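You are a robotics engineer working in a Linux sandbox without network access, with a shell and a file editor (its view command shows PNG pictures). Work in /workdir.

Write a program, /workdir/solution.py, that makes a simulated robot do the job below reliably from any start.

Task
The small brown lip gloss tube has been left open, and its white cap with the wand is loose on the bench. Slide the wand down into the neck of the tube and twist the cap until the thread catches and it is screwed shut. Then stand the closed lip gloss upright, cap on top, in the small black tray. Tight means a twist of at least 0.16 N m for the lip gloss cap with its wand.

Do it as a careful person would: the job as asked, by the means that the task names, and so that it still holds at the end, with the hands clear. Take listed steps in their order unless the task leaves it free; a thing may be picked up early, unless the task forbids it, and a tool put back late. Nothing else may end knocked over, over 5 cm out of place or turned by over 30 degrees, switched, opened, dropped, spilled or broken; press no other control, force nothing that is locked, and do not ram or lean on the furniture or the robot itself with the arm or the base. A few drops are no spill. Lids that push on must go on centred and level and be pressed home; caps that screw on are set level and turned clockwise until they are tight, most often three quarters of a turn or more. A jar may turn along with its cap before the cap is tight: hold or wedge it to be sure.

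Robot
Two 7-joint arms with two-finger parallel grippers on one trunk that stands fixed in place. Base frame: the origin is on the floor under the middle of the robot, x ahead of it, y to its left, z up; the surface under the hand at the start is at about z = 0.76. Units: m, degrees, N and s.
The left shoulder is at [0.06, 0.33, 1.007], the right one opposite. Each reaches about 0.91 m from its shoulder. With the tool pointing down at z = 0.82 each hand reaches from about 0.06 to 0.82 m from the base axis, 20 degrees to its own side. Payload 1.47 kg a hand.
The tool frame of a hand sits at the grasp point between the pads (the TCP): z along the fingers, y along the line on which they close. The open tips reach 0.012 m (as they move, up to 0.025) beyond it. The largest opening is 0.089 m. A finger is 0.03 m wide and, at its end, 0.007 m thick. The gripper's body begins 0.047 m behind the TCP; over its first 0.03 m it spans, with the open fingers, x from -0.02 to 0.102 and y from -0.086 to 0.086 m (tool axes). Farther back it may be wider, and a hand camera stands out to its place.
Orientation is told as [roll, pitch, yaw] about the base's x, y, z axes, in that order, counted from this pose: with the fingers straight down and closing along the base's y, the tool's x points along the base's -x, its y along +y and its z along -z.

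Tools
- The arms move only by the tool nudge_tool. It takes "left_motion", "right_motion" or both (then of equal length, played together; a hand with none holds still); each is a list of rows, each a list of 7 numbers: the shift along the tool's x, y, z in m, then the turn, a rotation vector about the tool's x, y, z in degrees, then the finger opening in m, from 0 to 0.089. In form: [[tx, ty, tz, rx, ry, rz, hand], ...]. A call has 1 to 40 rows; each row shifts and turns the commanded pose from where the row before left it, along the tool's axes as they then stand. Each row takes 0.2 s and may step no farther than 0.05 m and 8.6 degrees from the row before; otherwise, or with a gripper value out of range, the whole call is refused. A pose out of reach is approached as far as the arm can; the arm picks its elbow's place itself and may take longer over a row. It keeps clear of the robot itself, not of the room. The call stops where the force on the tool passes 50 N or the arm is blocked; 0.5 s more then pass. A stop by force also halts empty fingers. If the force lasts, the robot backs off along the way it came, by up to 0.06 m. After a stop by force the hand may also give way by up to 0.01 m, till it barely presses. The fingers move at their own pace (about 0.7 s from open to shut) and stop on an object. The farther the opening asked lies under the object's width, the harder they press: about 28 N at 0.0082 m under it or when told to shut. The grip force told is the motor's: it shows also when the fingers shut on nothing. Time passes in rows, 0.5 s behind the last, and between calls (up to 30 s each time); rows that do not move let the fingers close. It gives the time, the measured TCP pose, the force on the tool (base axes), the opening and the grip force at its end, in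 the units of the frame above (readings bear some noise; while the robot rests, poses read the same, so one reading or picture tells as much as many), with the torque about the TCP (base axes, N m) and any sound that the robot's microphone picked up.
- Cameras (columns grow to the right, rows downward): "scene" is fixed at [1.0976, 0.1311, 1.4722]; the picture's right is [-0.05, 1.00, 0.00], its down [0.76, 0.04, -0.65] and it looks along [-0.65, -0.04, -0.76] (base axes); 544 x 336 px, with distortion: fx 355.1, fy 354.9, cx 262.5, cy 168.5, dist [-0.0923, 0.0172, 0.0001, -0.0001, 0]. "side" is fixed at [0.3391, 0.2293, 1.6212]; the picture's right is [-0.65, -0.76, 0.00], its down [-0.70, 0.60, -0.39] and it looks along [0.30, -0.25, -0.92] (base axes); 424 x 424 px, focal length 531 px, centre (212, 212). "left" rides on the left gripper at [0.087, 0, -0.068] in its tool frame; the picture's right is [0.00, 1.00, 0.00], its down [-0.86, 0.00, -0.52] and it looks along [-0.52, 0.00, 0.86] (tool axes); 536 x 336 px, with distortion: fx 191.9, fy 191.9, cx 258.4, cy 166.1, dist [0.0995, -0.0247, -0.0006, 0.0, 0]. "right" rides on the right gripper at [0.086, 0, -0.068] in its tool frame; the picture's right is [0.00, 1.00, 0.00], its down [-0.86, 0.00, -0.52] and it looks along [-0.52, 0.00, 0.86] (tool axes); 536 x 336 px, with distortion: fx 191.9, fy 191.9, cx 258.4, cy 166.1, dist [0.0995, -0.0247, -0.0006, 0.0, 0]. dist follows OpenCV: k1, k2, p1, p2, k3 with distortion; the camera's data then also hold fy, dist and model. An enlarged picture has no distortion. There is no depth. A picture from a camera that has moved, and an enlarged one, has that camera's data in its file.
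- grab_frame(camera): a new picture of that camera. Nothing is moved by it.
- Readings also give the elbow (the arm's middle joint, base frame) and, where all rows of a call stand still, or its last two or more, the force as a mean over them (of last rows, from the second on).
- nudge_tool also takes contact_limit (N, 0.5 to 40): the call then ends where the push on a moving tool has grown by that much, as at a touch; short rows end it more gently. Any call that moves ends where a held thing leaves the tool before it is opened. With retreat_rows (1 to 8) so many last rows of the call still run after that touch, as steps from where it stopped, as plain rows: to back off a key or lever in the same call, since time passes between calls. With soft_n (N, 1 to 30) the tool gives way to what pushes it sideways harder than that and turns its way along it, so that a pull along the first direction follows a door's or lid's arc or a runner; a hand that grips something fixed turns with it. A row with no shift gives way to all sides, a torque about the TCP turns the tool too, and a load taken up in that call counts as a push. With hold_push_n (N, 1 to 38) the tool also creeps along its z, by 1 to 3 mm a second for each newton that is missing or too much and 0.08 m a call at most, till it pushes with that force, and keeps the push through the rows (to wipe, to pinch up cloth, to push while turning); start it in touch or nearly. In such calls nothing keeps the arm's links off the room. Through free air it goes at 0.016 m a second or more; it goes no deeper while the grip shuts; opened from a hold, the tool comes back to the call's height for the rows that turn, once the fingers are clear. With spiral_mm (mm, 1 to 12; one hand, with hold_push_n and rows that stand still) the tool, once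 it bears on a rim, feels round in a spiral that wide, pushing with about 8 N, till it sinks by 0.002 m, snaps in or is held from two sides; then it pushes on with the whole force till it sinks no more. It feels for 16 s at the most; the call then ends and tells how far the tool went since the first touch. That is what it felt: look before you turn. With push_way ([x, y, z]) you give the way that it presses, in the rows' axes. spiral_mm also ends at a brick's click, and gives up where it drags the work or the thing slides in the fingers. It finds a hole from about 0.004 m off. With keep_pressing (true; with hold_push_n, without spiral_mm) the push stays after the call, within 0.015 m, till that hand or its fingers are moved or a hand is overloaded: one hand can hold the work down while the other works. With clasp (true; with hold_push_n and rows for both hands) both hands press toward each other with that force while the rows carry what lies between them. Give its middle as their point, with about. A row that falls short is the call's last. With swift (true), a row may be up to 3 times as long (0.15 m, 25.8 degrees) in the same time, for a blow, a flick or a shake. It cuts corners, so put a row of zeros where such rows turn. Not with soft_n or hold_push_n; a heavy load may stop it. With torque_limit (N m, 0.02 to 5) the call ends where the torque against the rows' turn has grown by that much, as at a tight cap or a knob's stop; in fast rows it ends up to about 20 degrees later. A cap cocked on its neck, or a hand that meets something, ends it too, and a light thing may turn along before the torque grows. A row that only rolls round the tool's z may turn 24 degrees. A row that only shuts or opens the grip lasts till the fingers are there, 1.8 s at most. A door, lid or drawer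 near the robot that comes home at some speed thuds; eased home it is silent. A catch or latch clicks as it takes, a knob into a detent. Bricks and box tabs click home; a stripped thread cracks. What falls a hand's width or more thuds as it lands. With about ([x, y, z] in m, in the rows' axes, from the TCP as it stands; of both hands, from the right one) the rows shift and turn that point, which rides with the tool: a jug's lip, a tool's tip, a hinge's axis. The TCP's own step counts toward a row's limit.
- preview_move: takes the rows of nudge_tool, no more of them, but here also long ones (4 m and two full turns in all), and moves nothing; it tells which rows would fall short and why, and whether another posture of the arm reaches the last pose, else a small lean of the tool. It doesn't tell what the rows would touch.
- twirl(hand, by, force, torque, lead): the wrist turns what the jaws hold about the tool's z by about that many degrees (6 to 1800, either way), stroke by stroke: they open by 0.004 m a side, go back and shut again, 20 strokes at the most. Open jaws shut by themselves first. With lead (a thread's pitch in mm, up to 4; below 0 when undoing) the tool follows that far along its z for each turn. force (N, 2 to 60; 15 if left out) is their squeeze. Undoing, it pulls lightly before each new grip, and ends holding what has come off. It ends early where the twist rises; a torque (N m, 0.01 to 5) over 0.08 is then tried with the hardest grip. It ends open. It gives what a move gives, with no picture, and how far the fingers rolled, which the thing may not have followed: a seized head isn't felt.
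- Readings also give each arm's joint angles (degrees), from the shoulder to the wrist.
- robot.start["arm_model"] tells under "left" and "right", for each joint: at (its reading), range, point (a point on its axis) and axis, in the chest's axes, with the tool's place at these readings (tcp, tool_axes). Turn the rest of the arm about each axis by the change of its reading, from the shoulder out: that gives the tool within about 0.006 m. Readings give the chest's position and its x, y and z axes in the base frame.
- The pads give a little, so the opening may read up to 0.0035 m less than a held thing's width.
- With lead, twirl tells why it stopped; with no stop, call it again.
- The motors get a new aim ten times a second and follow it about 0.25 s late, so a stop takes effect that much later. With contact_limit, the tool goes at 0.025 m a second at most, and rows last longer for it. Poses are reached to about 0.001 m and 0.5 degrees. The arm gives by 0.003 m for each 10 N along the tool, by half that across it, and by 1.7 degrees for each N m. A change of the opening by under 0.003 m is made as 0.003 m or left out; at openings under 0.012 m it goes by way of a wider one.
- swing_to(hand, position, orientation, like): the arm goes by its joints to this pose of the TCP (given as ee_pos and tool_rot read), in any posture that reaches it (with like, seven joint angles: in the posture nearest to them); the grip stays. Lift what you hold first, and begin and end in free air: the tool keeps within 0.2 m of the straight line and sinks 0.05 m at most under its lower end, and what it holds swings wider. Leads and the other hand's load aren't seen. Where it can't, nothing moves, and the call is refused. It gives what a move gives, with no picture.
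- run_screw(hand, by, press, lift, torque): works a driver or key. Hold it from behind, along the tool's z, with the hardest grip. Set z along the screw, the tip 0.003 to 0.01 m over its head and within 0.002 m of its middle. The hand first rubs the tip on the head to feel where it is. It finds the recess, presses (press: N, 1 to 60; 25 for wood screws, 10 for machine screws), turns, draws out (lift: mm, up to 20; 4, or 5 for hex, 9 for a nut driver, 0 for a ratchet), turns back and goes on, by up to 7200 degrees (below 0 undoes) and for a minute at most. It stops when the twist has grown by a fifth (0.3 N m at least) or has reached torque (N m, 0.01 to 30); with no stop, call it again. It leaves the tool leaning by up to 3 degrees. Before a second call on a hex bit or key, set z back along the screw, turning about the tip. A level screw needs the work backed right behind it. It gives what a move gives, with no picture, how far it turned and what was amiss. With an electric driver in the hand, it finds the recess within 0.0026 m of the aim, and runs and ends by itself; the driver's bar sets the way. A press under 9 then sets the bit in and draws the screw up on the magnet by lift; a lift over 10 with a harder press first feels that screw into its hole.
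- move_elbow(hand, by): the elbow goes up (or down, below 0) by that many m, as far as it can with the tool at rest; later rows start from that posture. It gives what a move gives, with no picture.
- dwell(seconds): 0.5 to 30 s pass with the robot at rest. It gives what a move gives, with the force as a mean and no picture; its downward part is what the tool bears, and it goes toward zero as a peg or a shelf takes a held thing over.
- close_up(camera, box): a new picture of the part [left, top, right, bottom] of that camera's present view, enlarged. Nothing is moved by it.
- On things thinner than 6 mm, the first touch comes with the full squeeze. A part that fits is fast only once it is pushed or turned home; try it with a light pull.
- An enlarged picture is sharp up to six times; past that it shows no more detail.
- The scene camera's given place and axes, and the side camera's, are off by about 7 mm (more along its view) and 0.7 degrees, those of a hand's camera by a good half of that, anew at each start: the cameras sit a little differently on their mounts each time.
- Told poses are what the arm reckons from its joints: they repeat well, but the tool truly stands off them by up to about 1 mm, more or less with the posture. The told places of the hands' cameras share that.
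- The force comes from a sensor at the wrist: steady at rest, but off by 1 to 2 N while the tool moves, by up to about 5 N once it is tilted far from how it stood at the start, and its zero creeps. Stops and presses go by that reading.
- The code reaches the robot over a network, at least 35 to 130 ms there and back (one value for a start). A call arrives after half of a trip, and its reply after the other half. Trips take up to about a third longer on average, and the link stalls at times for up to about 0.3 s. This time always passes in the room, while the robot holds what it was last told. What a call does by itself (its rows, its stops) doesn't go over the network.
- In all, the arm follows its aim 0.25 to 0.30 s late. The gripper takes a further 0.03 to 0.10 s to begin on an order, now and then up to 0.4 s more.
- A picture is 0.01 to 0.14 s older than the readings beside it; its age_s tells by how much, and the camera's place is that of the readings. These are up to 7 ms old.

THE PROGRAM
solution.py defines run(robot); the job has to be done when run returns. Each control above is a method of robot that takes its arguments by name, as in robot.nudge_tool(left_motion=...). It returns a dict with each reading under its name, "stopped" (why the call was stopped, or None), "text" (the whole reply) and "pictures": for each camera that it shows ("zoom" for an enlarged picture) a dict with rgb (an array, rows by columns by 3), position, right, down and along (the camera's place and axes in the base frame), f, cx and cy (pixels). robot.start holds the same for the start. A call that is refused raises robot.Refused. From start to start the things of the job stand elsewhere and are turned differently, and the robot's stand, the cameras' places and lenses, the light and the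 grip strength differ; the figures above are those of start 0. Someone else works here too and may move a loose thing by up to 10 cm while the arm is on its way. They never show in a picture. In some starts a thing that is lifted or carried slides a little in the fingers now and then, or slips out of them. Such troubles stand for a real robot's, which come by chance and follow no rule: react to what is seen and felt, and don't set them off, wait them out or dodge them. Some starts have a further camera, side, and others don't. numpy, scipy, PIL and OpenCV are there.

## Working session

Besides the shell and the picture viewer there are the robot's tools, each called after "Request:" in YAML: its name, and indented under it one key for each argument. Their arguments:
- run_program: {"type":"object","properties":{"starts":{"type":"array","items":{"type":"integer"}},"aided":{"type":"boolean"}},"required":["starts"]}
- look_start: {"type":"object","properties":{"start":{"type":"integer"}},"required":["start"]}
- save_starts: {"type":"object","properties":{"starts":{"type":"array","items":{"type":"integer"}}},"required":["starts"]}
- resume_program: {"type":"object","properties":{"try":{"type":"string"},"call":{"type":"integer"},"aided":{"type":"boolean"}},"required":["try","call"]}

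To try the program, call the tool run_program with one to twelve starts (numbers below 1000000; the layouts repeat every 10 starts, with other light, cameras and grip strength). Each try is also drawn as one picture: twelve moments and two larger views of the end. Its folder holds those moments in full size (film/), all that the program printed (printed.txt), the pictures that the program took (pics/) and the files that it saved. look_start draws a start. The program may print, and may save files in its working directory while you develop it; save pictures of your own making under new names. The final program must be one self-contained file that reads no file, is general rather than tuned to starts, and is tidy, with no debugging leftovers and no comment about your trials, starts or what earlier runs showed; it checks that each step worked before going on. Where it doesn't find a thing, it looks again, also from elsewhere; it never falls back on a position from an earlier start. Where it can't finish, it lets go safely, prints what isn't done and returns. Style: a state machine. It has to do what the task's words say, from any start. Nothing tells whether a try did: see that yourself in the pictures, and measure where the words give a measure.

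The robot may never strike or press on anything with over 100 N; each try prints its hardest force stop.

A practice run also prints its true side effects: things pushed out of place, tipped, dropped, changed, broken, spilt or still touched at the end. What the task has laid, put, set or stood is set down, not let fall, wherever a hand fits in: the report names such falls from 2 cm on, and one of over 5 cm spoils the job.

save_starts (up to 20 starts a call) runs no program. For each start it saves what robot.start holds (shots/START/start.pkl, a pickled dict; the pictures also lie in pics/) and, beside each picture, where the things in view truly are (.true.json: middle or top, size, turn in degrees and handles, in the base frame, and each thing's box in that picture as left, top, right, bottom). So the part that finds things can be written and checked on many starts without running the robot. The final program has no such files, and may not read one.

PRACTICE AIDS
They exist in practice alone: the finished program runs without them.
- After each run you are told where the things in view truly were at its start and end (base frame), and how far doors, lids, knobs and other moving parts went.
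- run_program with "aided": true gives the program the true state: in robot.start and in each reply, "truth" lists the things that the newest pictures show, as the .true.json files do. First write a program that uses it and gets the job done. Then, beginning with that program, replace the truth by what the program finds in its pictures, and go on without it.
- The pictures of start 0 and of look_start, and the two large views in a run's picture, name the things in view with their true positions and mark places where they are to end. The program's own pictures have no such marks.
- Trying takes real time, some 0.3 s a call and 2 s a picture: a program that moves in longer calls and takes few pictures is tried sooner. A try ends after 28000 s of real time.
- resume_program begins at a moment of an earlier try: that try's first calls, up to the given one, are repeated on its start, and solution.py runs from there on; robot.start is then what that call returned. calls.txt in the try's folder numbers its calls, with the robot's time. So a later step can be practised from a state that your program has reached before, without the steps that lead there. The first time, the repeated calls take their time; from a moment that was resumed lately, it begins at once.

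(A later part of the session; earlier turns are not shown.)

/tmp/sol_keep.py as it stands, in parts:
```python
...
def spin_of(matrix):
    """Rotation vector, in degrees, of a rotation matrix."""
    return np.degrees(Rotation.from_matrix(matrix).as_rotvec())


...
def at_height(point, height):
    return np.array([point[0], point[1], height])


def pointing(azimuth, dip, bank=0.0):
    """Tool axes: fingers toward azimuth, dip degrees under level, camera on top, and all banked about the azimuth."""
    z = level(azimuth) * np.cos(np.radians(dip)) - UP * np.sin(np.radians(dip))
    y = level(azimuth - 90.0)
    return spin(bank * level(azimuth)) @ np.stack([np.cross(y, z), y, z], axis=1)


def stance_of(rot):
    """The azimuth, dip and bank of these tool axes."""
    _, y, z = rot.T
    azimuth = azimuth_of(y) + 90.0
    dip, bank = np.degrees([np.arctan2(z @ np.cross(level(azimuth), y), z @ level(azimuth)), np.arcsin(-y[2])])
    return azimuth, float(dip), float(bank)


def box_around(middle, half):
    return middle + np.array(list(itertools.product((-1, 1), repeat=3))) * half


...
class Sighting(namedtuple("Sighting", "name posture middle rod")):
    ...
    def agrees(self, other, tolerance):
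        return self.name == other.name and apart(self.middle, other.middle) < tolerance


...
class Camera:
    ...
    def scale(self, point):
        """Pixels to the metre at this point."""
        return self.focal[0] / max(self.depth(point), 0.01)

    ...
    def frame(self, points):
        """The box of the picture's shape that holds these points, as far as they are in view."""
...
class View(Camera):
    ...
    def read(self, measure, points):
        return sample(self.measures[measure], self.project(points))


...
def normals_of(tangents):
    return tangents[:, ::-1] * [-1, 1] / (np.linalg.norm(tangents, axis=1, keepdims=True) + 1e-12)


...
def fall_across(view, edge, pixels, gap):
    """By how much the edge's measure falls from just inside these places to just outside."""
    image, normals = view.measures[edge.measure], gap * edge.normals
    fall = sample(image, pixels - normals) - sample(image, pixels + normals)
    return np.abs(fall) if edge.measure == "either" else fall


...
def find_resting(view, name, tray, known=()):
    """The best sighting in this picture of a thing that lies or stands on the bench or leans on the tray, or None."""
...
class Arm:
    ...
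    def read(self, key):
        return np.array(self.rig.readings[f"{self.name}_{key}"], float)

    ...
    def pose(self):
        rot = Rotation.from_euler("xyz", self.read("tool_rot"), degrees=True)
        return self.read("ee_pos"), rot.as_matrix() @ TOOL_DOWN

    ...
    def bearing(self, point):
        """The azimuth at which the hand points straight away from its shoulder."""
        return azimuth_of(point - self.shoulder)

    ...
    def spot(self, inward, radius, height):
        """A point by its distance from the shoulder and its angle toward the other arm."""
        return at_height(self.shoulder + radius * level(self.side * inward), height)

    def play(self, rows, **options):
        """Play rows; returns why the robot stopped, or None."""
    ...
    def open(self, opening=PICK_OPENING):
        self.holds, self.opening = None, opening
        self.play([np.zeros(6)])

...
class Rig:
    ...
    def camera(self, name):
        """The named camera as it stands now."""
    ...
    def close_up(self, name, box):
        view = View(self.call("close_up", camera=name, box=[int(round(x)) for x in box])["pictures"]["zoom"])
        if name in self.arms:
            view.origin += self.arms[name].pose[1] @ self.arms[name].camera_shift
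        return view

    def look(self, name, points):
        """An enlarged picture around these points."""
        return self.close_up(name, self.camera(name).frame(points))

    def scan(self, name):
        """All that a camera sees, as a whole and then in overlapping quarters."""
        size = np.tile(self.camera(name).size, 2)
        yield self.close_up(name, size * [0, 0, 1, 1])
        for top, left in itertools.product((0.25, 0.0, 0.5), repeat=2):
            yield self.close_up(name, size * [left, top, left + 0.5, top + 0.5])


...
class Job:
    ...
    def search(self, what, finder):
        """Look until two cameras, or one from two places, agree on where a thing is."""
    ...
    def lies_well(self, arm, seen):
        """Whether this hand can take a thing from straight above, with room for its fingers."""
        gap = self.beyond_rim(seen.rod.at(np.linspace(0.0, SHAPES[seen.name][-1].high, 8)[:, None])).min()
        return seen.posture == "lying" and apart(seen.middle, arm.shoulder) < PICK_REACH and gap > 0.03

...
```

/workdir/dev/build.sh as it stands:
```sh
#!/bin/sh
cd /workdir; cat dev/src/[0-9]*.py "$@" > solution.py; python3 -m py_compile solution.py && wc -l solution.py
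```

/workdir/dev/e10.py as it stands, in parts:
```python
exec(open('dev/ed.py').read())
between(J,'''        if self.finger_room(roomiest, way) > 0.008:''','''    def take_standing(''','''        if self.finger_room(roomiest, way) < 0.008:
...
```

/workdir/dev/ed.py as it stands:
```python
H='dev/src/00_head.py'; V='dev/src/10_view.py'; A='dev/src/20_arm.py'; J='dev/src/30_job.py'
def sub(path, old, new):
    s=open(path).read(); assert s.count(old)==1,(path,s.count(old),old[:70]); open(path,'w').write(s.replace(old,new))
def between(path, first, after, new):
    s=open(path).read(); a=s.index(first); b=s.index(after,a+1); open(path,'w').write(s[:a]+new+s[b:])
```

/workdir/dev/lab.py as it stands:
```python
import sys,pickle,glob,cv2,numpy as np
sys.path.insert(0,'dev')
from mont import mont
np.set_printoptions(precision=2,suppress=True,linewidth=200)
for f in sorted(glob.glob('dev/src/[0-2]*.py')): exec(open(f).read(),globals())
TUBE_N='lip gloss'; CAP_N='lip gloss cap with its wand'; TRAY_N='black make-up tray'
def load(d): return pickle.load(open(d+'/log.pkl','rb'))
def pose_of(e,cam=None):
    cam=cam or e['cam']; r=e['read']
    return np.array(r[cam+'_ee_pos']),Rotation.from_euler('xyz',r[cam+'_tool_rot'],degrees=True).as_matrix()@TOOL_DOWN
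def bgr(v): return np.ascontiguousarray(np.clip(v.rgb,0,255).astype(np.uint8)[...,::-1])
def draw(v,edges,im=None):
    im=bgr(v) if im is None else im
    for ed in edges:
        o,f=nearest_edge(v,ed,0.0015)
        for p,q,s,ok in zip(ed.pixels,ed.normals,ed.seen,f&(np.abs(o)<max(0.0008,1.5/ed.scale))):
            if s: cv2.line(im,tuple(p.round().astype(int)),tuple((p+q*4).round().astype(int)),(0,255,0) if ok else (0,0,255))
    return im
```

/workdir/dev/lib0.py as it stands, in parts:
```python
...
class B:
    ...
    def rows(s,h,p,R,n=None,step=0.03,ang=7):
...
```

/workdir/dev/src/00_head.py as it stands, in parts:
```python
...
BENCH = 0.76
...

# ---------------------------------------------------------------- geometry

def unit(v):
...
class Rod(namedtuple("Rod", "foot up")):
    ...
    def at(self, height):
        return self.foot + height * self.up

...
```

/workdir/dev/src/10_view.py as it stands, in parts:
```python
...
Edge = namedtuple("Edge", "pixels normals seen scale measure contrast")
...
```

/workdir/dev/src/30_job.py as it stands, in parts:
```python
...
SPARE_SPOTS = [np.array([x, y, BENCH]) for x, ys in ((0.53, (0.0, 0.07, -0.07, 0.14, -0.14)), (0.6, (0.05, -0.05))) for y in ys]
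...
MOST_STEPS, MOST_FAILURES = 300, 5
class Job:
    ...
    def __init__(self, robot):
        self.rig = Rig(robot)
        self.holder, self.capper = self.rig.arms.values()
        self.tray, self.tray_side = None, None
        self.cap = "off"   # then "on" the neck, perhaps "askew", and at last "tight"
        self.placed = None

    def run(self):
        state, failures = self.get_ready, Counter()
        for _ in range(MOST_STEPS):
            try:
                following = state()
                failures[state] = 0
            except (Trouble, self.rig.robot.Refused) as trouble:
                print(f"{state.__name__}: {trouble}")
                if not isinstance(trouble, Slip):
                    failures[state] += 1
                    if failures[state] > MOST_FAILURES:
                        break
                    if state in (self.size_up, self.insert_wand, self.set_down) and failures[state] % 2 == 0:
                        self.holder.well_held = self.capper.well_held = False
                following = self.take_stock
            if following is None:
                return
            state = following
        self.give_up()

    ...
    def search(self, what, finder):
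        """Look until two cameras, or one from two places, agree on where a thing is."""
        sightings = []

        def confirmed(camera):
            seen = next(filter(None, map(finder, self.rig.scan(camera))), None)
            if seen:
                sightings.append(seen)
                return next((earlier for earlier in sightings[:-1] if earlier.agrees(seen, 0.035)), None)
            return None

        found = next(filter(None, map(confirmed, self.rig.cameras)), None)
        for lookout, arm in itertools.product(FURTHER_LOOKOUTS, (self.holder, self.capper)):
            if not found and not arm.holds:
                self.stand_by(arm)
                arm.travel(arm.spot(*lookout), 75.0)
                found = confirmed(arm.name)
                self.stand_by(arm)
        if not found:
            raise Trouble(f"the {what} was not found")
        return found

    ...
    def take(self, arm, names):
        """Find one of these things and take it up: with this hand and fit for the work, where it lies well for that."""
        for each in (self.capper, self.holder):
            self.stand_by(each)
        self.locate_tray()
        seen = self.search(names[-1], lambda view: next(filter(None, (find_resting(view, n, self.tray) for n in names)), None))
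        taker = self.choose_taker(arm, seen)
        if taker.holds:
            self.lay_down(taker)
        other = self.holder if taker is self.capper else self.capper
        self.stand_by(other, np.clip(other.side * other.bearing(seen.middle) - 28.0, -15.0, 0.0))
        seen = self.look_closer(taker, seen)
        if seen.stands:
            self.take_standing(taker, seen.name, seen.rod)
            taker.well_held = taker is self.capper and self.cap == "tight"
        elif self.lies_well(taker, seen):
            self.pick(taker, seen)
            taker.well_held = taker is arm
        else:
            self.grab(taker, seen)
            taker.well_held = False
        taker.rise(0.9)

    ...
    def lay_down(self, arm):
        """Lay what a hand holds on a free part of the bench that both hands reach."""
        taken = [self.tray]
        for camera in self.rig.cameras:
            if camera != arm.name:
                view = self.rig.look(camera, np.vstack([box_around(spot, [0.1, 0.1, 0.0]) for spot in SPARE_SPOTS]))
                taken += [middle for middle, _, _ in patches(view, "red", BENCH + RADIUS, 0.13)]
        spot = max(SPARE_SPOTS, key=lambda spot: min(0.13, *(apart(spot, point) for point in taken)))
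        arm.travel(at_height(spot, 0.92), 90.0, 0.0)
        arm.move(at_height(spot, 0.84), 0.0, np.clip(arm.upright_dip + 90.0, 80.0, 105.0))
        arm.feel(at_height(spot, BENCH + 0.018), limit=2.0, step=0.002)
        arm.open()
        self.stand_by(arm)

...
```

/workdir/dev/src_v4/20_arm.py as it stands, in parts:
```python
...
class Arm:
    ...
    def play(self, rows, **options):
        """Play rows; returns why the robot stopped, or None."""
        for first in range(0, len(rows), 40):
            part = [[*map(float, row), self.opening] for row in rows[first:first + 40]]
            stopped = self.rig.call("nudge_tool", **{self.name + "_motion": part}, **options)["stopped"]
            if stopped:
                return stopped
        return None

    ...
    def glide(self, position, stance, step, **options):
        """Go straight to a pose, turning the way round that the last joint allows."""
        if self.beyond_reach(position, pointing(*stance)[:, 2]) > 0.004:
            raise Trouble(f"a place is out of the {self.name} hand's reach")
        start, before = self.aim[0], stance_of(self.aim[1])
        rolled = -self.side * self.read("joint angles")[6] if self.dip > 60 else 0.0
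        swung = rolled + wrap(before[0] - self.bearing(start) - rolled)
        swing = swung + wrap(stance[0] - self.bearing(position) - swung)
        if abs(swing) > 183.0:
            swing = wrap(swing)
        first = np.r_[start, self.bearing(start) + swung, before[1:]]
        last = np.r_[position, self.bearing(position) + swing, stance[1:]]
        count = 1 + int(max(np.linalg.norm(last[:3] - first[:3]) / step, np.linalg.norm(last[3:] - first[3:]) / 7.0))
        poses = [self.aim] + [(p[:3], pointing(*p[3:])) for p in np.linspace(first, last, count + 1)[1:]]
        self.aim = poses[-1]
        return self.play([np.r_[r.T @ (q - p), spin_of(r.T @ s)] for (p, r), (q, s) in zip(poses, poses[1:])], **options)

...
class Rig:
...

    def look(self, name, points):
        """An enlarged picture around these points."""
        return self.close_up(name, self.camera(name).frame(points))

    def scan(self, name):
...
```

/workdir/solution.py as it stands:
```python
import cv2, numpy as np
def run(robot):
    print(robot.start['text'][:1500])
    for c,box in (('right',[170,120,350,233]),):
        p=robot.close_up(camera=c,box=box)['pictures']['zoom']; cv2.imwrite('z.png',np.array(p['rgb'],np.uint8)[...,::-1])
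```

Request:
resume_program:
  try: "043_start3"
  call: 978

```text
start 3: the program ran to its end; ended at 937 s after 1 calls; force stops 0; side effects: makeup tray was pushed out of place; makeup tray is still touched; picture: runs/044_start3/film.png
truly, at the start (base frame, m): lip gloss middle [0.49, 0.02, 0.767], turned -90.0 degrees; black make-up tray top [0.597, -0.216, 0.763], turned -71.0 degrees; make-up tray middle [0.597, -0.216, 0.772], turned -71.0 degrees; lip gloss cap with its wand middle [0.509, -0.1, 0.767], turned -90.0 degrees; eye pencil middle [0.819, -0.118, 0.835], turned -89.0 degrees; lipstick cap middle [0.838, 0.006, 0.806], turned 174.0 degrees; lipstick cap middle [0.837, -0.019, 0.816], turned 172.0 degrees; slim lipstick cap middle [0.836, -0.043, 0.828], turned 170.0 degrees; lipstick cap middle [0.862, 0.003, 0.808], turned 169.0 degrees; blusher brush middle [0.864, -0.121, 0.833], turned -89.0 degrees; lipstick cap middle [0.863, -0.023, 0.814], turned 176.0 degrees; liner brush middle [0.895, -0.134, 0.847], turned -89.0 degrees; blue lip balm cap middle [0.893, -0.001, 0.804], turned 172.0 degrees; mini mascara cap with its wand middle [0.887, -0.026, 0.796], turned 172.0 degrees
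truly, at the end (base frame, m): lip gloss middle [0.511, -0.242, 0.771], turned 19.0 degrees; black make-up tray top [0.53, -0.243, 0.763], turned -71.0 degrees; lip gloss cap with its wand middle [0.515, -0.254, 0.771], turned -161.0 degrees; make-up tray middle [0.53, -0.243, 0.772], turned -71.0 degrees; eye pencil middle [0.819, -0.118, 0.835], turned -89.0 degrees; side hook middle [0.824, 0.475, 0.815], turned 108.0 degrees; plastic tube middle [0.915, 0.486, 0.813], turned 106.0 degrees; plastic tube middle [0.894, 0.535, 0.813], turned -75.0 degrees; plastic tube middle [0.906, 0.506, 0.802], turned 107.0 degrees; plastic tube middle [0.897, 0.529, 0.802], turned 106.0 degrees; plastic tube middle [0.904, 0.518, 0.802], turned -76.0 degrees; plastic tube middle [0.895, 0.541, 0.802], turned -75.0 degrees; shelf tray middle [0.929, 0.495, 0.811], turned 16.0 degrees; rubber mallet middle [0.78, -0.535, 0.789], turned 2.0 degrees
time_s: 936.5
left_ee_pos: [0.6002, 0.3294, 1.0506]
left_tool_rot: [-0.1, 14.9, -179.9]
left_wrist_force: [-0.1, -0.1, -0.1]
left_wrist_torque: [0.04, -0.03, -0.04]
left_width: 0.0403
left_gripper_force: 0.0
left_joint angles: [2.7, 0.2, -2.6, 107.4, -0.2, 57.5, 0.3]
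left_elbow: [0.1142, 0.3301, 1.3002]
right_ee_pos: [0.5147, -0.2562, 0.8013]
right_tool_rot: [0.1, 0.0, -70.5]
right_wrist_force: [-0.5, -0.3, 0.5]
right_wrist_torque: [0.02, -0.02, -0.02]
right_width: 0.0229
right_gripper_force: 0.1
right_joint angles: [6.6, 13.7, 2.6, 130.3, -1.0, 36.0, -99.5]
right_elbow: [0.1789, -0.3141, 1.279]
right joints allow a turn about the tool's z of: [320.0, -80.0]
chest position: [0.0, -0.0, 1.0071]
chest axes: [[1.0, 0.0, 0.0], [0.0, 1.0, 0.0], [0.0, 0.0, 1.0]]
stopped in row 12 (right hand): the force on the tool changed by as much as was asked; the commanded pose now lies on the row's line, as far along as the tool got
```

View /workdir/runs/044_start3/z.png

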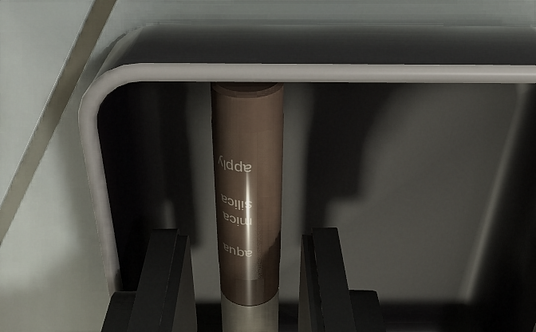

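```bash
cd /workdir && dev/build.sh && awk 'length>120{print FILENAME":"FNR": "length}' dev/src/*.py | wc -l; awk 'length>120{print FILENAME":"FNR": "$0}' dev/src/*.py; python3 -m pyflakes solution.py 2>&1 | head; python3 - <<'EOF'
import re,ast
s=open('/workdir/solution.py').read(); t=ast.parse(s)
names=set()
for n in ast.walk(t):
    if isinstance(n,(ast.FunctionDef,ast.ClassDef)): names.add(n.name)
for n in t.body:
    if isinstance(n,ast.Assign):
        for x in ast.walk(n.targets[0]):
            if isinstance(x,ast.Name): names.add(x.id)
print([n for n in names if len(re.findall(r'\b'+n+r'\b',s))<2])
EOF
```

```text
1221 solution.py
14
dev/src/10_view.py:97:                 ends = np.sort((np.array([[other.low - 5e-4], [other.high + 5e-4]]) - eye[2]) / (rays[:, 2] + 1e-9), axis=0)
dev/src/10_view.py:110:         edges.append(Edge(pixels.reshape(-1, 2), normals, np.ones(len(normals), bool), view.scale(pose[0]), "dark", 0.2))
dev/src/10_view.py:148:         falls = fall_across(view, edge, edge.pixels + np.tensordot(trials, slopes, 1), max(1.5, 0.8 * grain * edge.scale))
dev/src/10_view.py:280:             edges.append(Edge(pixels, normals_of(np.gradient(pixels, axis=0)), np.ones(10, bool), view.scale(middle), "dark", 0.1))
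dev/src/10_view.py:288:     """A sighting of the black tray, if this picture shows all of it, with a rod from its floor's middle along a side."""
dev/src/20_arm.py:90:         return self.play([np.r_[r.T @ (q - p), spin_of(r.T @ s)] for (p, r), (q, s) in zip(poses, poses[1:])], **options)
dev/src/20_arm.py:112:             target, stance = at_height(self.aim[0], height), (stance_of(self.aim[1])[0], 90.0 if self.dip > 60 else self.dip)
dev/src/30_job.py:8: SPARE_SPOTS = [np.array([x, y, BENCH]) for x, ys in ((0.53, (0.0, 0.07, -0.07, 0.14, -0.14)), (0.6, (0.05, -0.05))) for y in ys]
dev/src/30_job.py:242:         missing = "is not seen to stand in the tray" if self.cap == "tight" else "is neither screwed shut nor in the tray"
dev/src/30_job.py:308:         """Take the tray's place from the first of these cameras that shows it about where it was; False if none does."""
dev/src/30_job.py:381:         seen = self.search(names[-1], lambda view: next(filter(None, (find_resting(view, n, self.tray) for n in names)), None))
dev/src/30_job.py:489:         views = [self.rig.look(arm.name, box_around(guess.at(0.055), [0.02, 0.02, 0.035])) for arm in (holder, self.capper)]
dev/src/30_job.py:507:         views = [self.rig.look(holder.name, np.vstack([box_around(tube.at(0.04), 0.008), box_around(wand.at(0.035), 0.01)])),
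dev/src/30_job.py:508:                  self.rig.look(capper.name, np.vstack([box_around(tube.at(0.05), 0.01), box_around(wand.at(0.015), 0.008)]))]
python3.13: No module named pyflakes
[]
```

```bash
cd /workdir && cat > /tmp/e.py <<'EOF'
exec(open('dev/ed.py').read())
sub(V,'''                ends = np.sort((np.array([[other.low - 5e-4], [other.high + 5e-4]]) - eye[2]) / (rays[:, 2] + 1e-9), axis=0)
''','''                faces = np.array([[other.low - 5e-4], [other.high + 5e-4]])
                ends = np.sort((faces - eye[2]) / (rays[:, 2] + 1e-9), axis=0)
''')
sub(V,'''        edges.append(Edge(pixels.reshape(-1, 2), normals, np.ones(len(normals), bool), view.scale(pose[0]), "dark", 0.2))
''','''        seen = np.ones(len(normals), bool)
        edges.append(Edge(pixels.reshape(-1, 2), normals, seen, view.scale(pose[0]), "dark", 0.2))
''')
sub(V,'''        falls = fall_across(view, edge, edge.pixels + np.tensordot(trials, slopes, 1), max(1.5, 0.8 * grain * edge.scale))
''','''        places = edge.pixels + np.tensordot(trials, slopes, 1)
        falls = fall_across(view, edge, places, max(1.5, 0.8 * grain * edge.scale))
''')
sub(V,'''            edges.append(Edge(pixels, normals_of(np.gradient(pixels, axis=0)), np.ones(10, bool), view.scale(middle), "dark", 0.1))
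''','''            normals = normals_of(np.gradient(pixels, axis=0))
            edges.append(Edge(pixels, normals, np.ones(10, bool), view.scale(middle), "dark", 0.1))
''')
sub(V,"A sighting of the black tray, if this picture shows all of it, with a rod from its floor's middle along a side.","A sighting of the black tray, if all of it shows; the rod runs from the middle of its floor along a side.")
sub(A,'''        return self.play([np.r_[r.T @ (q - p), spin_of(r.T @ s)] for (p, r), (q, s) in zip(poses, poses[1:])], **options)
''','''        rows = [np.r_[rot.T @ (there - here), spin_of(rot.T @ turned)]
                for (here, rot), (there, turned) in zip(poses, poses[1:])]
        return self.play(rows, **options)
''')
sub(A,'''            target, stance = at_height(self.aim[0], height), (stance_of(self.aim[1])[0], 90.0 if self.dip > 60 else self.dip)
''','''            target = at_height(self.aim[0], height)
            stance = stance_of(self.aim[1])[0], 90.0 if self.dip > 60 else self.dip
''')
sub(J,'''SPARE_SPOTS = [np.array([x, y, BENCH]) for x, ys in ((0.53, (0.0, 0.07, -0.07, 0.14, -0.14)), (0.6, (0.05, -0.05))) for y in ys]
''','''SPARE_SPOTS = [at_height(spot, BENCH) for spot in
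               ((0.53, 0.0), (0.53, 0.07), (0.53, -0.07), (0.53, 0.14), (0.53, -0.14), (0.6, 0.05), (0.6, -0.05))]
''')
sub(J,'''        missing = "is not seen to stand in the tray" if self.cap == "tight" else "is neither screwed shut nor in the tray"
        print(f"Not done: the lip gloss {missing}.")
''','''        missing = "not seen to stand in the tray" if self.cap == "tight" else "neither screwed shut nor in the tray"
        print(f"Not done: the lip gloss is {missing}.")
''')
sub(J,"Take the tray's place from the first of these cameras that shows it about where it was; False if none does.","Take the tray's place from the first of these cameras that shows it near where it was; False if none does.")
sub(J,'''        seen = self.search(names[-1], lambda view: next(filter(None, (find_resting(view, n, self.tray) for n in names)), None))
''','''        seen = self.search(names[-1], lambda view: first(find_resting(view, name, self.tray) for name in names))
''')
sub(J,"seen = next(filter(None, map(finder, self.rig.scan(camera))), None)","seen = first(map(finder, self.rig.scan(camera)))")
sub(J,"found = next(filter(None, map(confirmed, self.rig.cameras)), None)","found = first(map(confirmed, self.rig.cameras))")
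sub(J,'''                return next((earlier for earlier in sightings[:-1] if earlier.agrees(seen, 0.035)), None)''','''                return first(earlier for earlier in sightings[:-1] if earlier.agrees(seen, 0.035))''')
sub(H,'''# ---------------------------------------------------------------- geometry
''','''def first(findings):
    """The first of these that is not None; the later ones are not worked out."""
    return next(filter(None, findings), None)


# ---------------------------------------------------------------- geometry
''')
sub(A,'''        first = np.r_[start, self.bearing(start) + swung, before[1:]]
        last = np.r_[position, self.bearing(position) + swing, stance[1:]]
        count = 1 + int(max(np.linalg.norm(last[:3] - first[:3]) / step, np.linalg.norm(last[3:] - first[3:]) / 7.0))
        poses = [self.aim] + [(p[:3], pointing(*p[3:])) for p in np.linspace(first, last, count + 1)[1:]]
''','''        old = np.r_[start, self.bearing(start) + swung, before[1:]]
        new = np.r_[position, self.bearing(position) + swing, stance[1:]]
        count = 1 + int(max(np.linalg.norm(new[:3] - old[:3]) / step, np.linalg.norm(new[3:] - old[3:]) / 7.0))
        poses = [self.aim] + [(pose[:3], pointing(*pose[3:])) for pose in np.linspace(old, new, count + 1)[1:]]
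''')
sub(A,'''        for first in range(0, len(rows), 40):
            part = [[*map(float, row), self.opening] for row in rows[first:first + 40]]
''','''        for done in range(0, len(rows), 40):
            part = [[*map(float, row), self.opening] for row in rows[done:done + 40]]
''')
sub(J,'''        views = [self.rig.look(arm.name, box_around(guess.at(0.055), [0.02, 0.02, 0.035])) for arm in (holder, self.capper)]
''','''        box = box_around(guess.at(0.055), [0.02, 0.02, 0.035])
        views = [self.rig.look(holder.name, box), self.rig.look(self.capper.name, box)]
''')
sub(J,'''        views = [self.rig.look(holder.name, np.vstack([box_around(tube.at(0.04), 0.008), box_around(wand.at(0.035), 0.01)])),
                 self.rig.look(capper.name, np.vstack([box_around(tube.at(0.05), 0.01), box_around(wand.at(0.015), 0.008)]))]
''','''        views = [self.rig.look(holder.name, box_around(tube.at(0.04), 0.008), box_around(wand.at(0.035), 0.01)),
                 self.rig.look(capper.name, box_around(tube.at(0.05), 0.01), box_around(wand.at(0.015), 0.008))]
''')
sub(A,'''    def look(self, name, points):
        """An enlarged picture around these points."""
        return self.close_up(name, self.camera(name).frame(points))
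''','''    def look(self, name, *boxes):
        """An enlarged picture around these boxes in the room."""
        return self.close_up(name, self.camera(name).frame(np.vstack(boxes)))
''')
sub(J,"view = self.rig.look(camera, np.vstack([box_around(spot, [0.1, 0.1, 0.0]) for spot in SPARE_SPOTS]))","view = self.rig.look(camera, *(box_around(spot, [0.1, 0.1, 0.0]) for spot in SPARE_SPOTS))")
EOF
python3 /tmp/e.py && awk 'length>120{print FILENAME":"FNR": "$0}' dev/src/*.py; grep -n "\bfirst\b" dev/src/*.py | cut -c1-140; echo "CHAOS.update(any=0.004,most=3,seed=5)" > /tmp/ch.py; dev/build.sh dev/hook.py /tmp/ch.py
```

```text
dev/src/00_head.py:31:def first(findings):
dev/src/00_head.py:32:    """The first of these that is not None; the later ones are not worked out."""
dev/src/10_view.py:193:    """The rod that two pictures agree on. The first tells how far along its axis this height lies."""
dev/src/30_job.py:291:            seen = first(map(finder, self.rig.scan(camera)))
dev/src/30_job.py:294:                return first(earlier for earlier in sightings[:-1] if earlier.agrees(seen, 0.035))
dev/src/30_job.py:297:        found = first(map(confirmed, self.rig.cameras))
dev/src/30_job.py:309:        """Take the tray's place from the first of these cameras that shows it near where it was; False if none does."
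dev/src/30_job.py:382:        seen = self.search(names[-1], lambda view: first(find_resting(view, name, self.tray) for name in names))
1341 solution.py
```

Request:
run_program:
  starts: [10,12,14,17]
  aided: true

```text
start 10: the program ran to its end; ended at 353 s after 300 calls; force stops 0; side effects: none; picture: runs/045_start10/film.png
truly, at the start (base frame, m): lip gloss middle [0.59, 0.12, 0.767], turned -90.0 degrees; black make-up tray top [0.779, 0.133, 0.763], turned -101.0 degrees; lip gloss cap with its wand middle [0.609, 0.0, 0.767], turned -90.0 degrees; eye pencil middle [0.919, -0.018, 0.835], turned -89.0 degrees; lip crayon middle [0.944, -0.017, 0.827], turned -91.0 degrees; make-up tray middle [0.779, 0.133, 0.772], turned -101.0 degrees; blusher brush middle [0.964, -0.021, 0.833], turned -89.0 degrees
truly, at the end (base frame, m): lip gloss middle [0.779, 0.135, 0.794], turned -155.0 degrees; black make-up tray top [0.779, 0.133, 0.763], turned -101.0 degrees; lip gloss cap with its wand middle [0.779, 0.135, 0.807], turned 99.0 degrees; make-up tray middle [0.779, 0.133, 0.772], turned -101.0 degrees; lipstick cap middle [0.938, 0.106, 0.806], turned 174.0 degrees; lipstick cap middle [0.937, 0.081, 0.816], turned 172.0 degrees; slim lipstick cap middle [0.936, 0.057, 0.828], turned 170.0 degrees; lipstick cap middle [0.962, 0.102, 0.808], turned 169.0 degrees; eye pencil middle [0.919, -0.018, 0.835], turned -89.0 degrees; lipstick cap middle [0.963, 0.077, 0.814], turned 176.0 degrees; lip crayon middle [0.944, -0.017, 0.827], turned -91.0 degrees; mini mascara cap with its wand middle [0.987, 0.074, 0.796], turned 172.0 degrees; blue lip balm cap middle [0.993, 0.099, 0.804], turned 172.0 degrees; blusher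 brush middle [0.964, -0.021, 0.833], turned -89.0 degrees; concealer stick cap middle [1.022, 0.075, 0.835], turned 172.0 degrees; concealer stick middle [1.022, 0.075, 0.804], turned 172.0 degrees
take_tube: the tube is no longer where it was seen
take_wand: CHAOS drop of tube near [0.53 0.14 0.9 ]
size_up: CHAOS drop of wand near [0.55 0.04 0.96]
screw_shut: the cap sits on the mouth, not on the thread
The lip gloss is screwed shut and stands in the tray.

start 12: the program ran to its end; ended at 191 s after 163 calls; force stops 0; side effects: none; picture: runs/045_start12/film.png
truly, at the start (base frame, m): lip gloss middle [0.589, 0.12, 0.767], turned -90.0 degrees; black make-up tray top [0.73, 0.092, 0.763], turned 177.0 degrees; lip gloss cap with its wand middle [0.609, 0.0, 0.767], turned -90.0 degrees; make-up tray middle [0.73, 0.092, 0.772], turned 177.0 degrees
truly, at the end (base frame, m): lip gloss middle [0.729, 0.094, 0.794], turned 175.0 degrees; black make-up tray top [0.73, 0.092, 0.763], turned 177.0 degrees; lip gloss cap with its wand middle [0.729, 0.094, 0.807], turned 46.0 degrees; make-up tray middle [0.73, 0.092, 0.772], turned 177.0 degrees; slim lipstick cap middle [0.936, 0.057, 0.828], turned 170.0 degrees; lipstick cap middle [0.937, 0.081, 0.816], turned 172.0 degrees; lipstick cap middle [0.938, 0.106, 0.806], turned 174.0 degrees; eye pencil middle [0.919, -0.018, 0.835], turned -89.0 degrees; lipstick cap middle [0.962, 0.103, 0.808], turned 169.0 degrees; lipstick cap middle [0.963, 0.077, 0.814], turned 176.0 degrees; lip crayon middle [0.944, -0.017, 0.827], turned -91.0 degrees; blusher brush middle [0.964, -0.021, 0.833], turned -89.0 degrees; blue lip balm cap middle [0.993, 0.1, 0.804], turned 172.0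 degrees; concealer stick cap middle [1.022, 0.076, 0.835], turned 172.0 degrees; liner brush middle [0.995, -0.034, 0.847], turned -89.0 degrees; concealer stick middle [1.022, 0.076, 0.804], turned 172.0 degrees
take_wand: the tube slipped out of the right hand
The lip gloss is screwed shut and stands in the tray.

start 14: the program ran to its end; ended at 176 s after 124 calls; force stops 0; side effects: none; picture: runs/045_start14/film.png
truly, at the start (base frame, m): lip gloss middle [0.49, 0.07, 0.767], turned -90.0 degrees; black make-up tray top [0.711, -0.216, 0.763], turned 123.0 degrees; lip gloss cap with its wand middle [0.509, -0.05, 0.767], turned -90.0 degrees; lipstick cap middle [0.838, 0.056, 0.806], turned 174.0 degrees; lipstick cap middle [0.837, 0.031, 0.816], turned 172.0 degrees; slim lipstick cap middle [0.836, 0.007, 0.828], turned 170.0 degrees; lipstick cap middle [0.862, 0.053, 0.808], turned 169.0 degrees; lipstick cap middle [0.863, 0.027, 0.814], turned 176.0 degrees; eye pencil middle [0.819, -0.068, 0.835], turned -89.0 degrees; make-up tray middle [0.711, -0.216, 0.772], turned 123.0 degrees
truly, at the end (base frame, m): lip gloss middle [0.706, -0.215, 0.794], turned -6.0 degrees; black make-up tray top [0.711, -0.216, 0.763], turned 123.0 degrees; lip gloss cap with its wand middle [0.706, -0.215, 0.807], turned 110.0 degrees; make-up tray middle [0.711, -0.216, 0.772], turned 123.0 degrees; eye pencil middle [0.819, -0.068, 0.835], turned -89.0 degrees; lip crayon middle [0.844, -0.067, 0.827], turned -91.0 degrees; blusher brush middle [0.864, -0.071, 0.833], turned -89.0 degrees; liner brush middle [0.895, -0.084, 0.847], turned -89.0 degrees; slim lipstick cap middle [0.836, 0.007, 0.828], turned 170.0 degrees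; lipstick cap middle [0.837, 0.031, 0.816], turned 172.0 degrees; lipstick cap middle [0.838, 0.056, 0.806], turned 174.0 degrees; lipstick cap middle [0.862, 0.053, 0.808], turned 169.0 degrees; lipstick cap middle [0.863, 0.027, 0.814], turned 176.0 degrees; rubber mallet middle [0.78, -0.485, 0.789], turned 2.0 degrees; mini mascara cap with its wand middle [0.887, 0.024, 0.796], turned 172.0 degrees; blue lip balm cap middle [0.893, 0.049, 0.804], turned 172.0 degrees
truly, parts that move: compact lid turns from 0 (shut) to 130 (open) degrees: -0 at the start, -0 to -0 on the way, -0 at the end
The lip gloss is screwed shut and stands in the tray.

start 17: the program ran to its end; ended at 163 s after 119 calls; force stops 0; side effects: none; picture: runs/045_start17/film.png
truly, at the start (base frame, m): lip gloss middle [0.49, 0.12, 0.767], turned -90.0 degrees; black make-up tray top [0.719, 0.065, 0.763], turned -34.0 degrees; lip gloss cap with its wand middle [0.509, 0.0, 0.767], turned -90.0 degrees; make-up tray middle [0.719, 0.065, 0.772], turned -34.0 degrees; lipstick cap middle [0.838, 0.106, 0.806], turned 174.0 degrees; lipstick cap middle [0.837, 0.081, 0.816], turned 172.0 degrees; slim lipstick cap middle [0.836, 0.057, 0.828], turned 170.0 degrees; lipstick cap middle [0.862, 0.103, 0.808], turned 169.0 degrees; eye pencil middle [0.819, -0.018, 0.835], turned -89.0 degrees; lipstick cap middle [0.863, 0.077, 0.814], turned 176.0 degrees
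truly, at the end (base frame, m): lip gloss middle [0.718, 0.065, 0.794], turned 135.0 degrees; black make-up tray top [0.719, 0.065, 0.763], turned -34.0 degrees; lip gloss cap with its wand middle [0.718, 0.065, 0.807], turned 46.0 degrees; make-up tray middle [0.719, 0.065, 0.772], turned -34.0 degrees; slim lipstick cap middle [0.836, 0.057, 0.828], turned 170.0 degrees; lipstick cap middle [0.837, 0.081, 0.816], turned 172.0 degrees; lipstick cap middle [0.838, 0.106, 0.806], turned 174.0 degrees; eye pencil middle [0.819, -0.018, 0.835], turned -89.0 degrees; lipstick cap middle [0.863, 0.077, 0.814], turned 176.0 degrees; lipstick cap middle [0.862, 0.103, 0.808], turned 169.0 degrees; lip crayon middle [0.844, -0.017, 0.827], turned -91.0 degrees; blusher brush middle [0.864, -0.021, 0.833], turned -89.0 degrees; mini mascara cap with its wand middle [0.887, 0.074, 0.796], turned 172.0 degrees; blue lip balm cap middle [0.893, 0.099, 0.804], turned 172.0 degrees; concealer stick cap middle [0.922, 0.075, 0.835], turned 172.0 degrees; liner brush middle [0.895, -0.034, 0.847], turned -89.0 degrees
The lip gloss is screwed shut and stands in the tray.
```

```bash
cd /workdir && python3 dev/turned.py 'runs/045*'; cat dev/turned.py; grep -h "tighten\|rim_by\|glance" runs/045_start1[0247]/trace.txt | cut -c1-190 | head -70
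```

```text
045_start10 cap -12.0 tube 1.0 rel 347.0 
045_start12 cap -10.0 tube 0.0 rel 350.0 
045_start14 cap 9.0 tube 20.0 rel 349.0 
045_start17 cap 7.0 tube 19.0 rel 348.0 
exec(open('dev/lab.py').read())
for d in sorted(sum((glob.glob(p) for p in sys.argv[1:]),[])):
    try: log=load(d)
    except Exception: continue
    r=[e['truth'] for e in log if e['tag'].endswith('rim_by_sight') and CAP_N in e['truth']]
    if len(r)>1:
        a,b=r[-2:]; dc=a[CAP_N]['yaw']-b[CAP_N]['yaw']; dt=a[TUBE_N]['yaw']-b[TUBE_N]['yaw']
        t=(['']+[l for l in open(d+'/trace.txt') if 'tighten' in l])[-1]
        print(d[5:],'cap',wrap(dc),'tube',wrap(dt),'rel',360+wrap(dc-dt),t.strip()[8:].replace('the torque grew by the amount asked','grew')[:130])
    glance_at_tray (True, 'left', array([774.94, 133.78, 763.5 ]), array([-4.06,  0.78,  0.5 ]))
    glance_at_tray (True, 'left', array([775.27, 133.76, 763.5 ]), array([-3.73,  0.76,  0.5 ]))
    glance_at_tray (True, 'left', array([779.5 , 133.77, 763.5 ]), array([0.5 , 0.77, 0.5 ]))
    glance_at_tray (True, 'left', array([779.55, 133.55, 763.5 ]), array([0.55, 0.55, 0.5 ]))
    glance_at_tray (True, 'left', array([779.6 , 133.61, 763.5 ]), array([0.6 , 0.61, 0.5 ]))
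    glance_at_tray (True, 'left', array([777.02, 134.36, 763.5 ]), array([-1.98,  1.36,  0.5 ]))
    rim_by_touch 59.9
    rim_by_touch 59.9
    rim_by_sight 59.9
    rim_by_sight 68.7
    rim_by_touch 53.9
    rim_by_touch 53.9
    rim_by_sight 54.7
    rim_by_sight 51.9
    glance_at_tray (True, 'left', array([777.73, 134.28, 763.5 ]), array([-1.27,  1.28,  0.5 ]))
    glance_at_tray (True, 'left', array([777.73, 134.37, 763.5 ]), array([-1.27,  1.37,  0.5 ]))
    glance_at_tray (True, 'left', array([777.49, 134.52, 763.5 ]), array([-1.51,  1.52,  0.5 ]))
    glance_at_tray (True, 'left', array([728.34,  97.97, 763.5 ]), array([-1.66,  5.97,  0.5 ]))
    glance_at_tray (True, 'left', array([728.33,  97.84, 763.5 ]), array([-1.67,  5.84,  0.5 ]))
    glance_at_tray (True, 'left', array([728.28,  97.92, 763.5 ]), array([-1.72,  5.92,  0.5 ]))
    rim_by_touch 54.3
    rim_by_touch 54.3
    rim_by_sight 54.1
    rim_by_sight 50.9
    glance_at_tray (True, 'left', array([729.19,  95.27, 763.5 ]), array([-0.81,  3.27,  0.5 ]))
    glance_at_tray (True, 'left', array([728.87,  94.38, 763.5 ]), array([-1.13,  2.38,  0.5 ]))
    glance_at_tray (True, 'left', array([729.06,  95.3 , 763.5 ]), array([-0.94,  3.3 ,  0.5 ]))
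    glance_at_tray (True, 'right', array([ 710.51, -209.14,  763.5 ]), array([-0.49,  6.86,  0.5 ]))
    glance_at_tray (True, 'right', array([ 710.46, -209.07,  763.5 ]), array([-0.54,  6.93,  0.5 ]))
    rim_by_touch 60.0
    rim_by_touch 54.6
    rim_by_sight 54.9
    rim_by_sight 51.1
    glance_at_tray (True, 'right', array([ 708.18, -213.04,  763.5 ]), array([-2.82,  2.96,  0.5 ]))
    glance_at_tray (True, 'left', array([ 718.74, -213.89,  763.5 ]), array([7.74, 2.11, 0.5 ]))
    glance_at_tray (True, 'left', array([ 718.82, -213.89,  763.5 ]), array([7.82, 2.11, 0.5 ]))
    glance_at_tray (True, 'left', array([721.37,  64.84, 763.5 ]), array([ 2.37, -0.16,  0.5 ]))
    glance_at_tray (True, 'left', array([721.34,  64.89, 763.5 ]), array([ 2.34, -0.11,  0.5 ]))
    rim_by_touch 54.7
    rim_by_touch 54.7
    rim_by_sight 54.1
    rim_by_sight 51.5
    glance_at_tray (True, 'left', array([718.33,  65.64, 763.5 ]), array([-0.67,  0.64,  0.5 ]))
    glance_at_tray (True, 'left', array([717.7 ,  66.08, 763.5 ]), array([-1.3 ,  1.08,  0.5 ]))
    glance_at_tray (True, 'left', array([717.58,  65.95, 763.5 ]), array([-1.42,  0.95,  0.5 ]))
```

```bash
cd /workdir && cat > /tmp/e.py <<'EOF'
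exec(open('dev/ed.py').read())
sub(J,'''        self.placed = None

    def run(self):
        state, failures = self.get_ready, Counter()
        for _ in range(MOST_STEPS):
            try:
                following = state()
                failures[state] = 0
            except (Trouble, self.rig.robot.Refused) as trouble:
''','''        self.placed = None
        self.troubles = (Trouble, robot.Refused, np.linalg.LinAlgError)
        self.retries = 0   # how often in a row the present state has failed

    def run(self):
        state, failures = self.get_ready, Counter()
        for _ in range(MOST_STEPS):
            self.retries = failures[state]
            try:
                following = state()
                failures[state] = 0
            except self.troubles as trouble:
''')
sub(J,'''                except (Trouble, self.rig.robot.Refused) as trouble:
                    print(f"give_up''','''                except self.troubles as trouble:
                    print(f"give_up''')
sub(J,'''        elif self.lies_well(taker, seen):
''','''        elif self.lies_well(taker, seen) and self.retries % 3 < 2:
''')
sub(J,'''        """Find one of these things and take it up: with this hand and fit for the work, where it lies well for that."""
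''','''        """Find one of these things and take it up with this hand, fit for the work.

        Where it lies badly for that, and at every third attempt, it is taken anyhow, to be laid down on a free spot.
        """
''')
EOF
python3 /tmp/e.py && dev/build.sh && cp solution.py dev/final_a.py
```

```text
1241 solution.py
```

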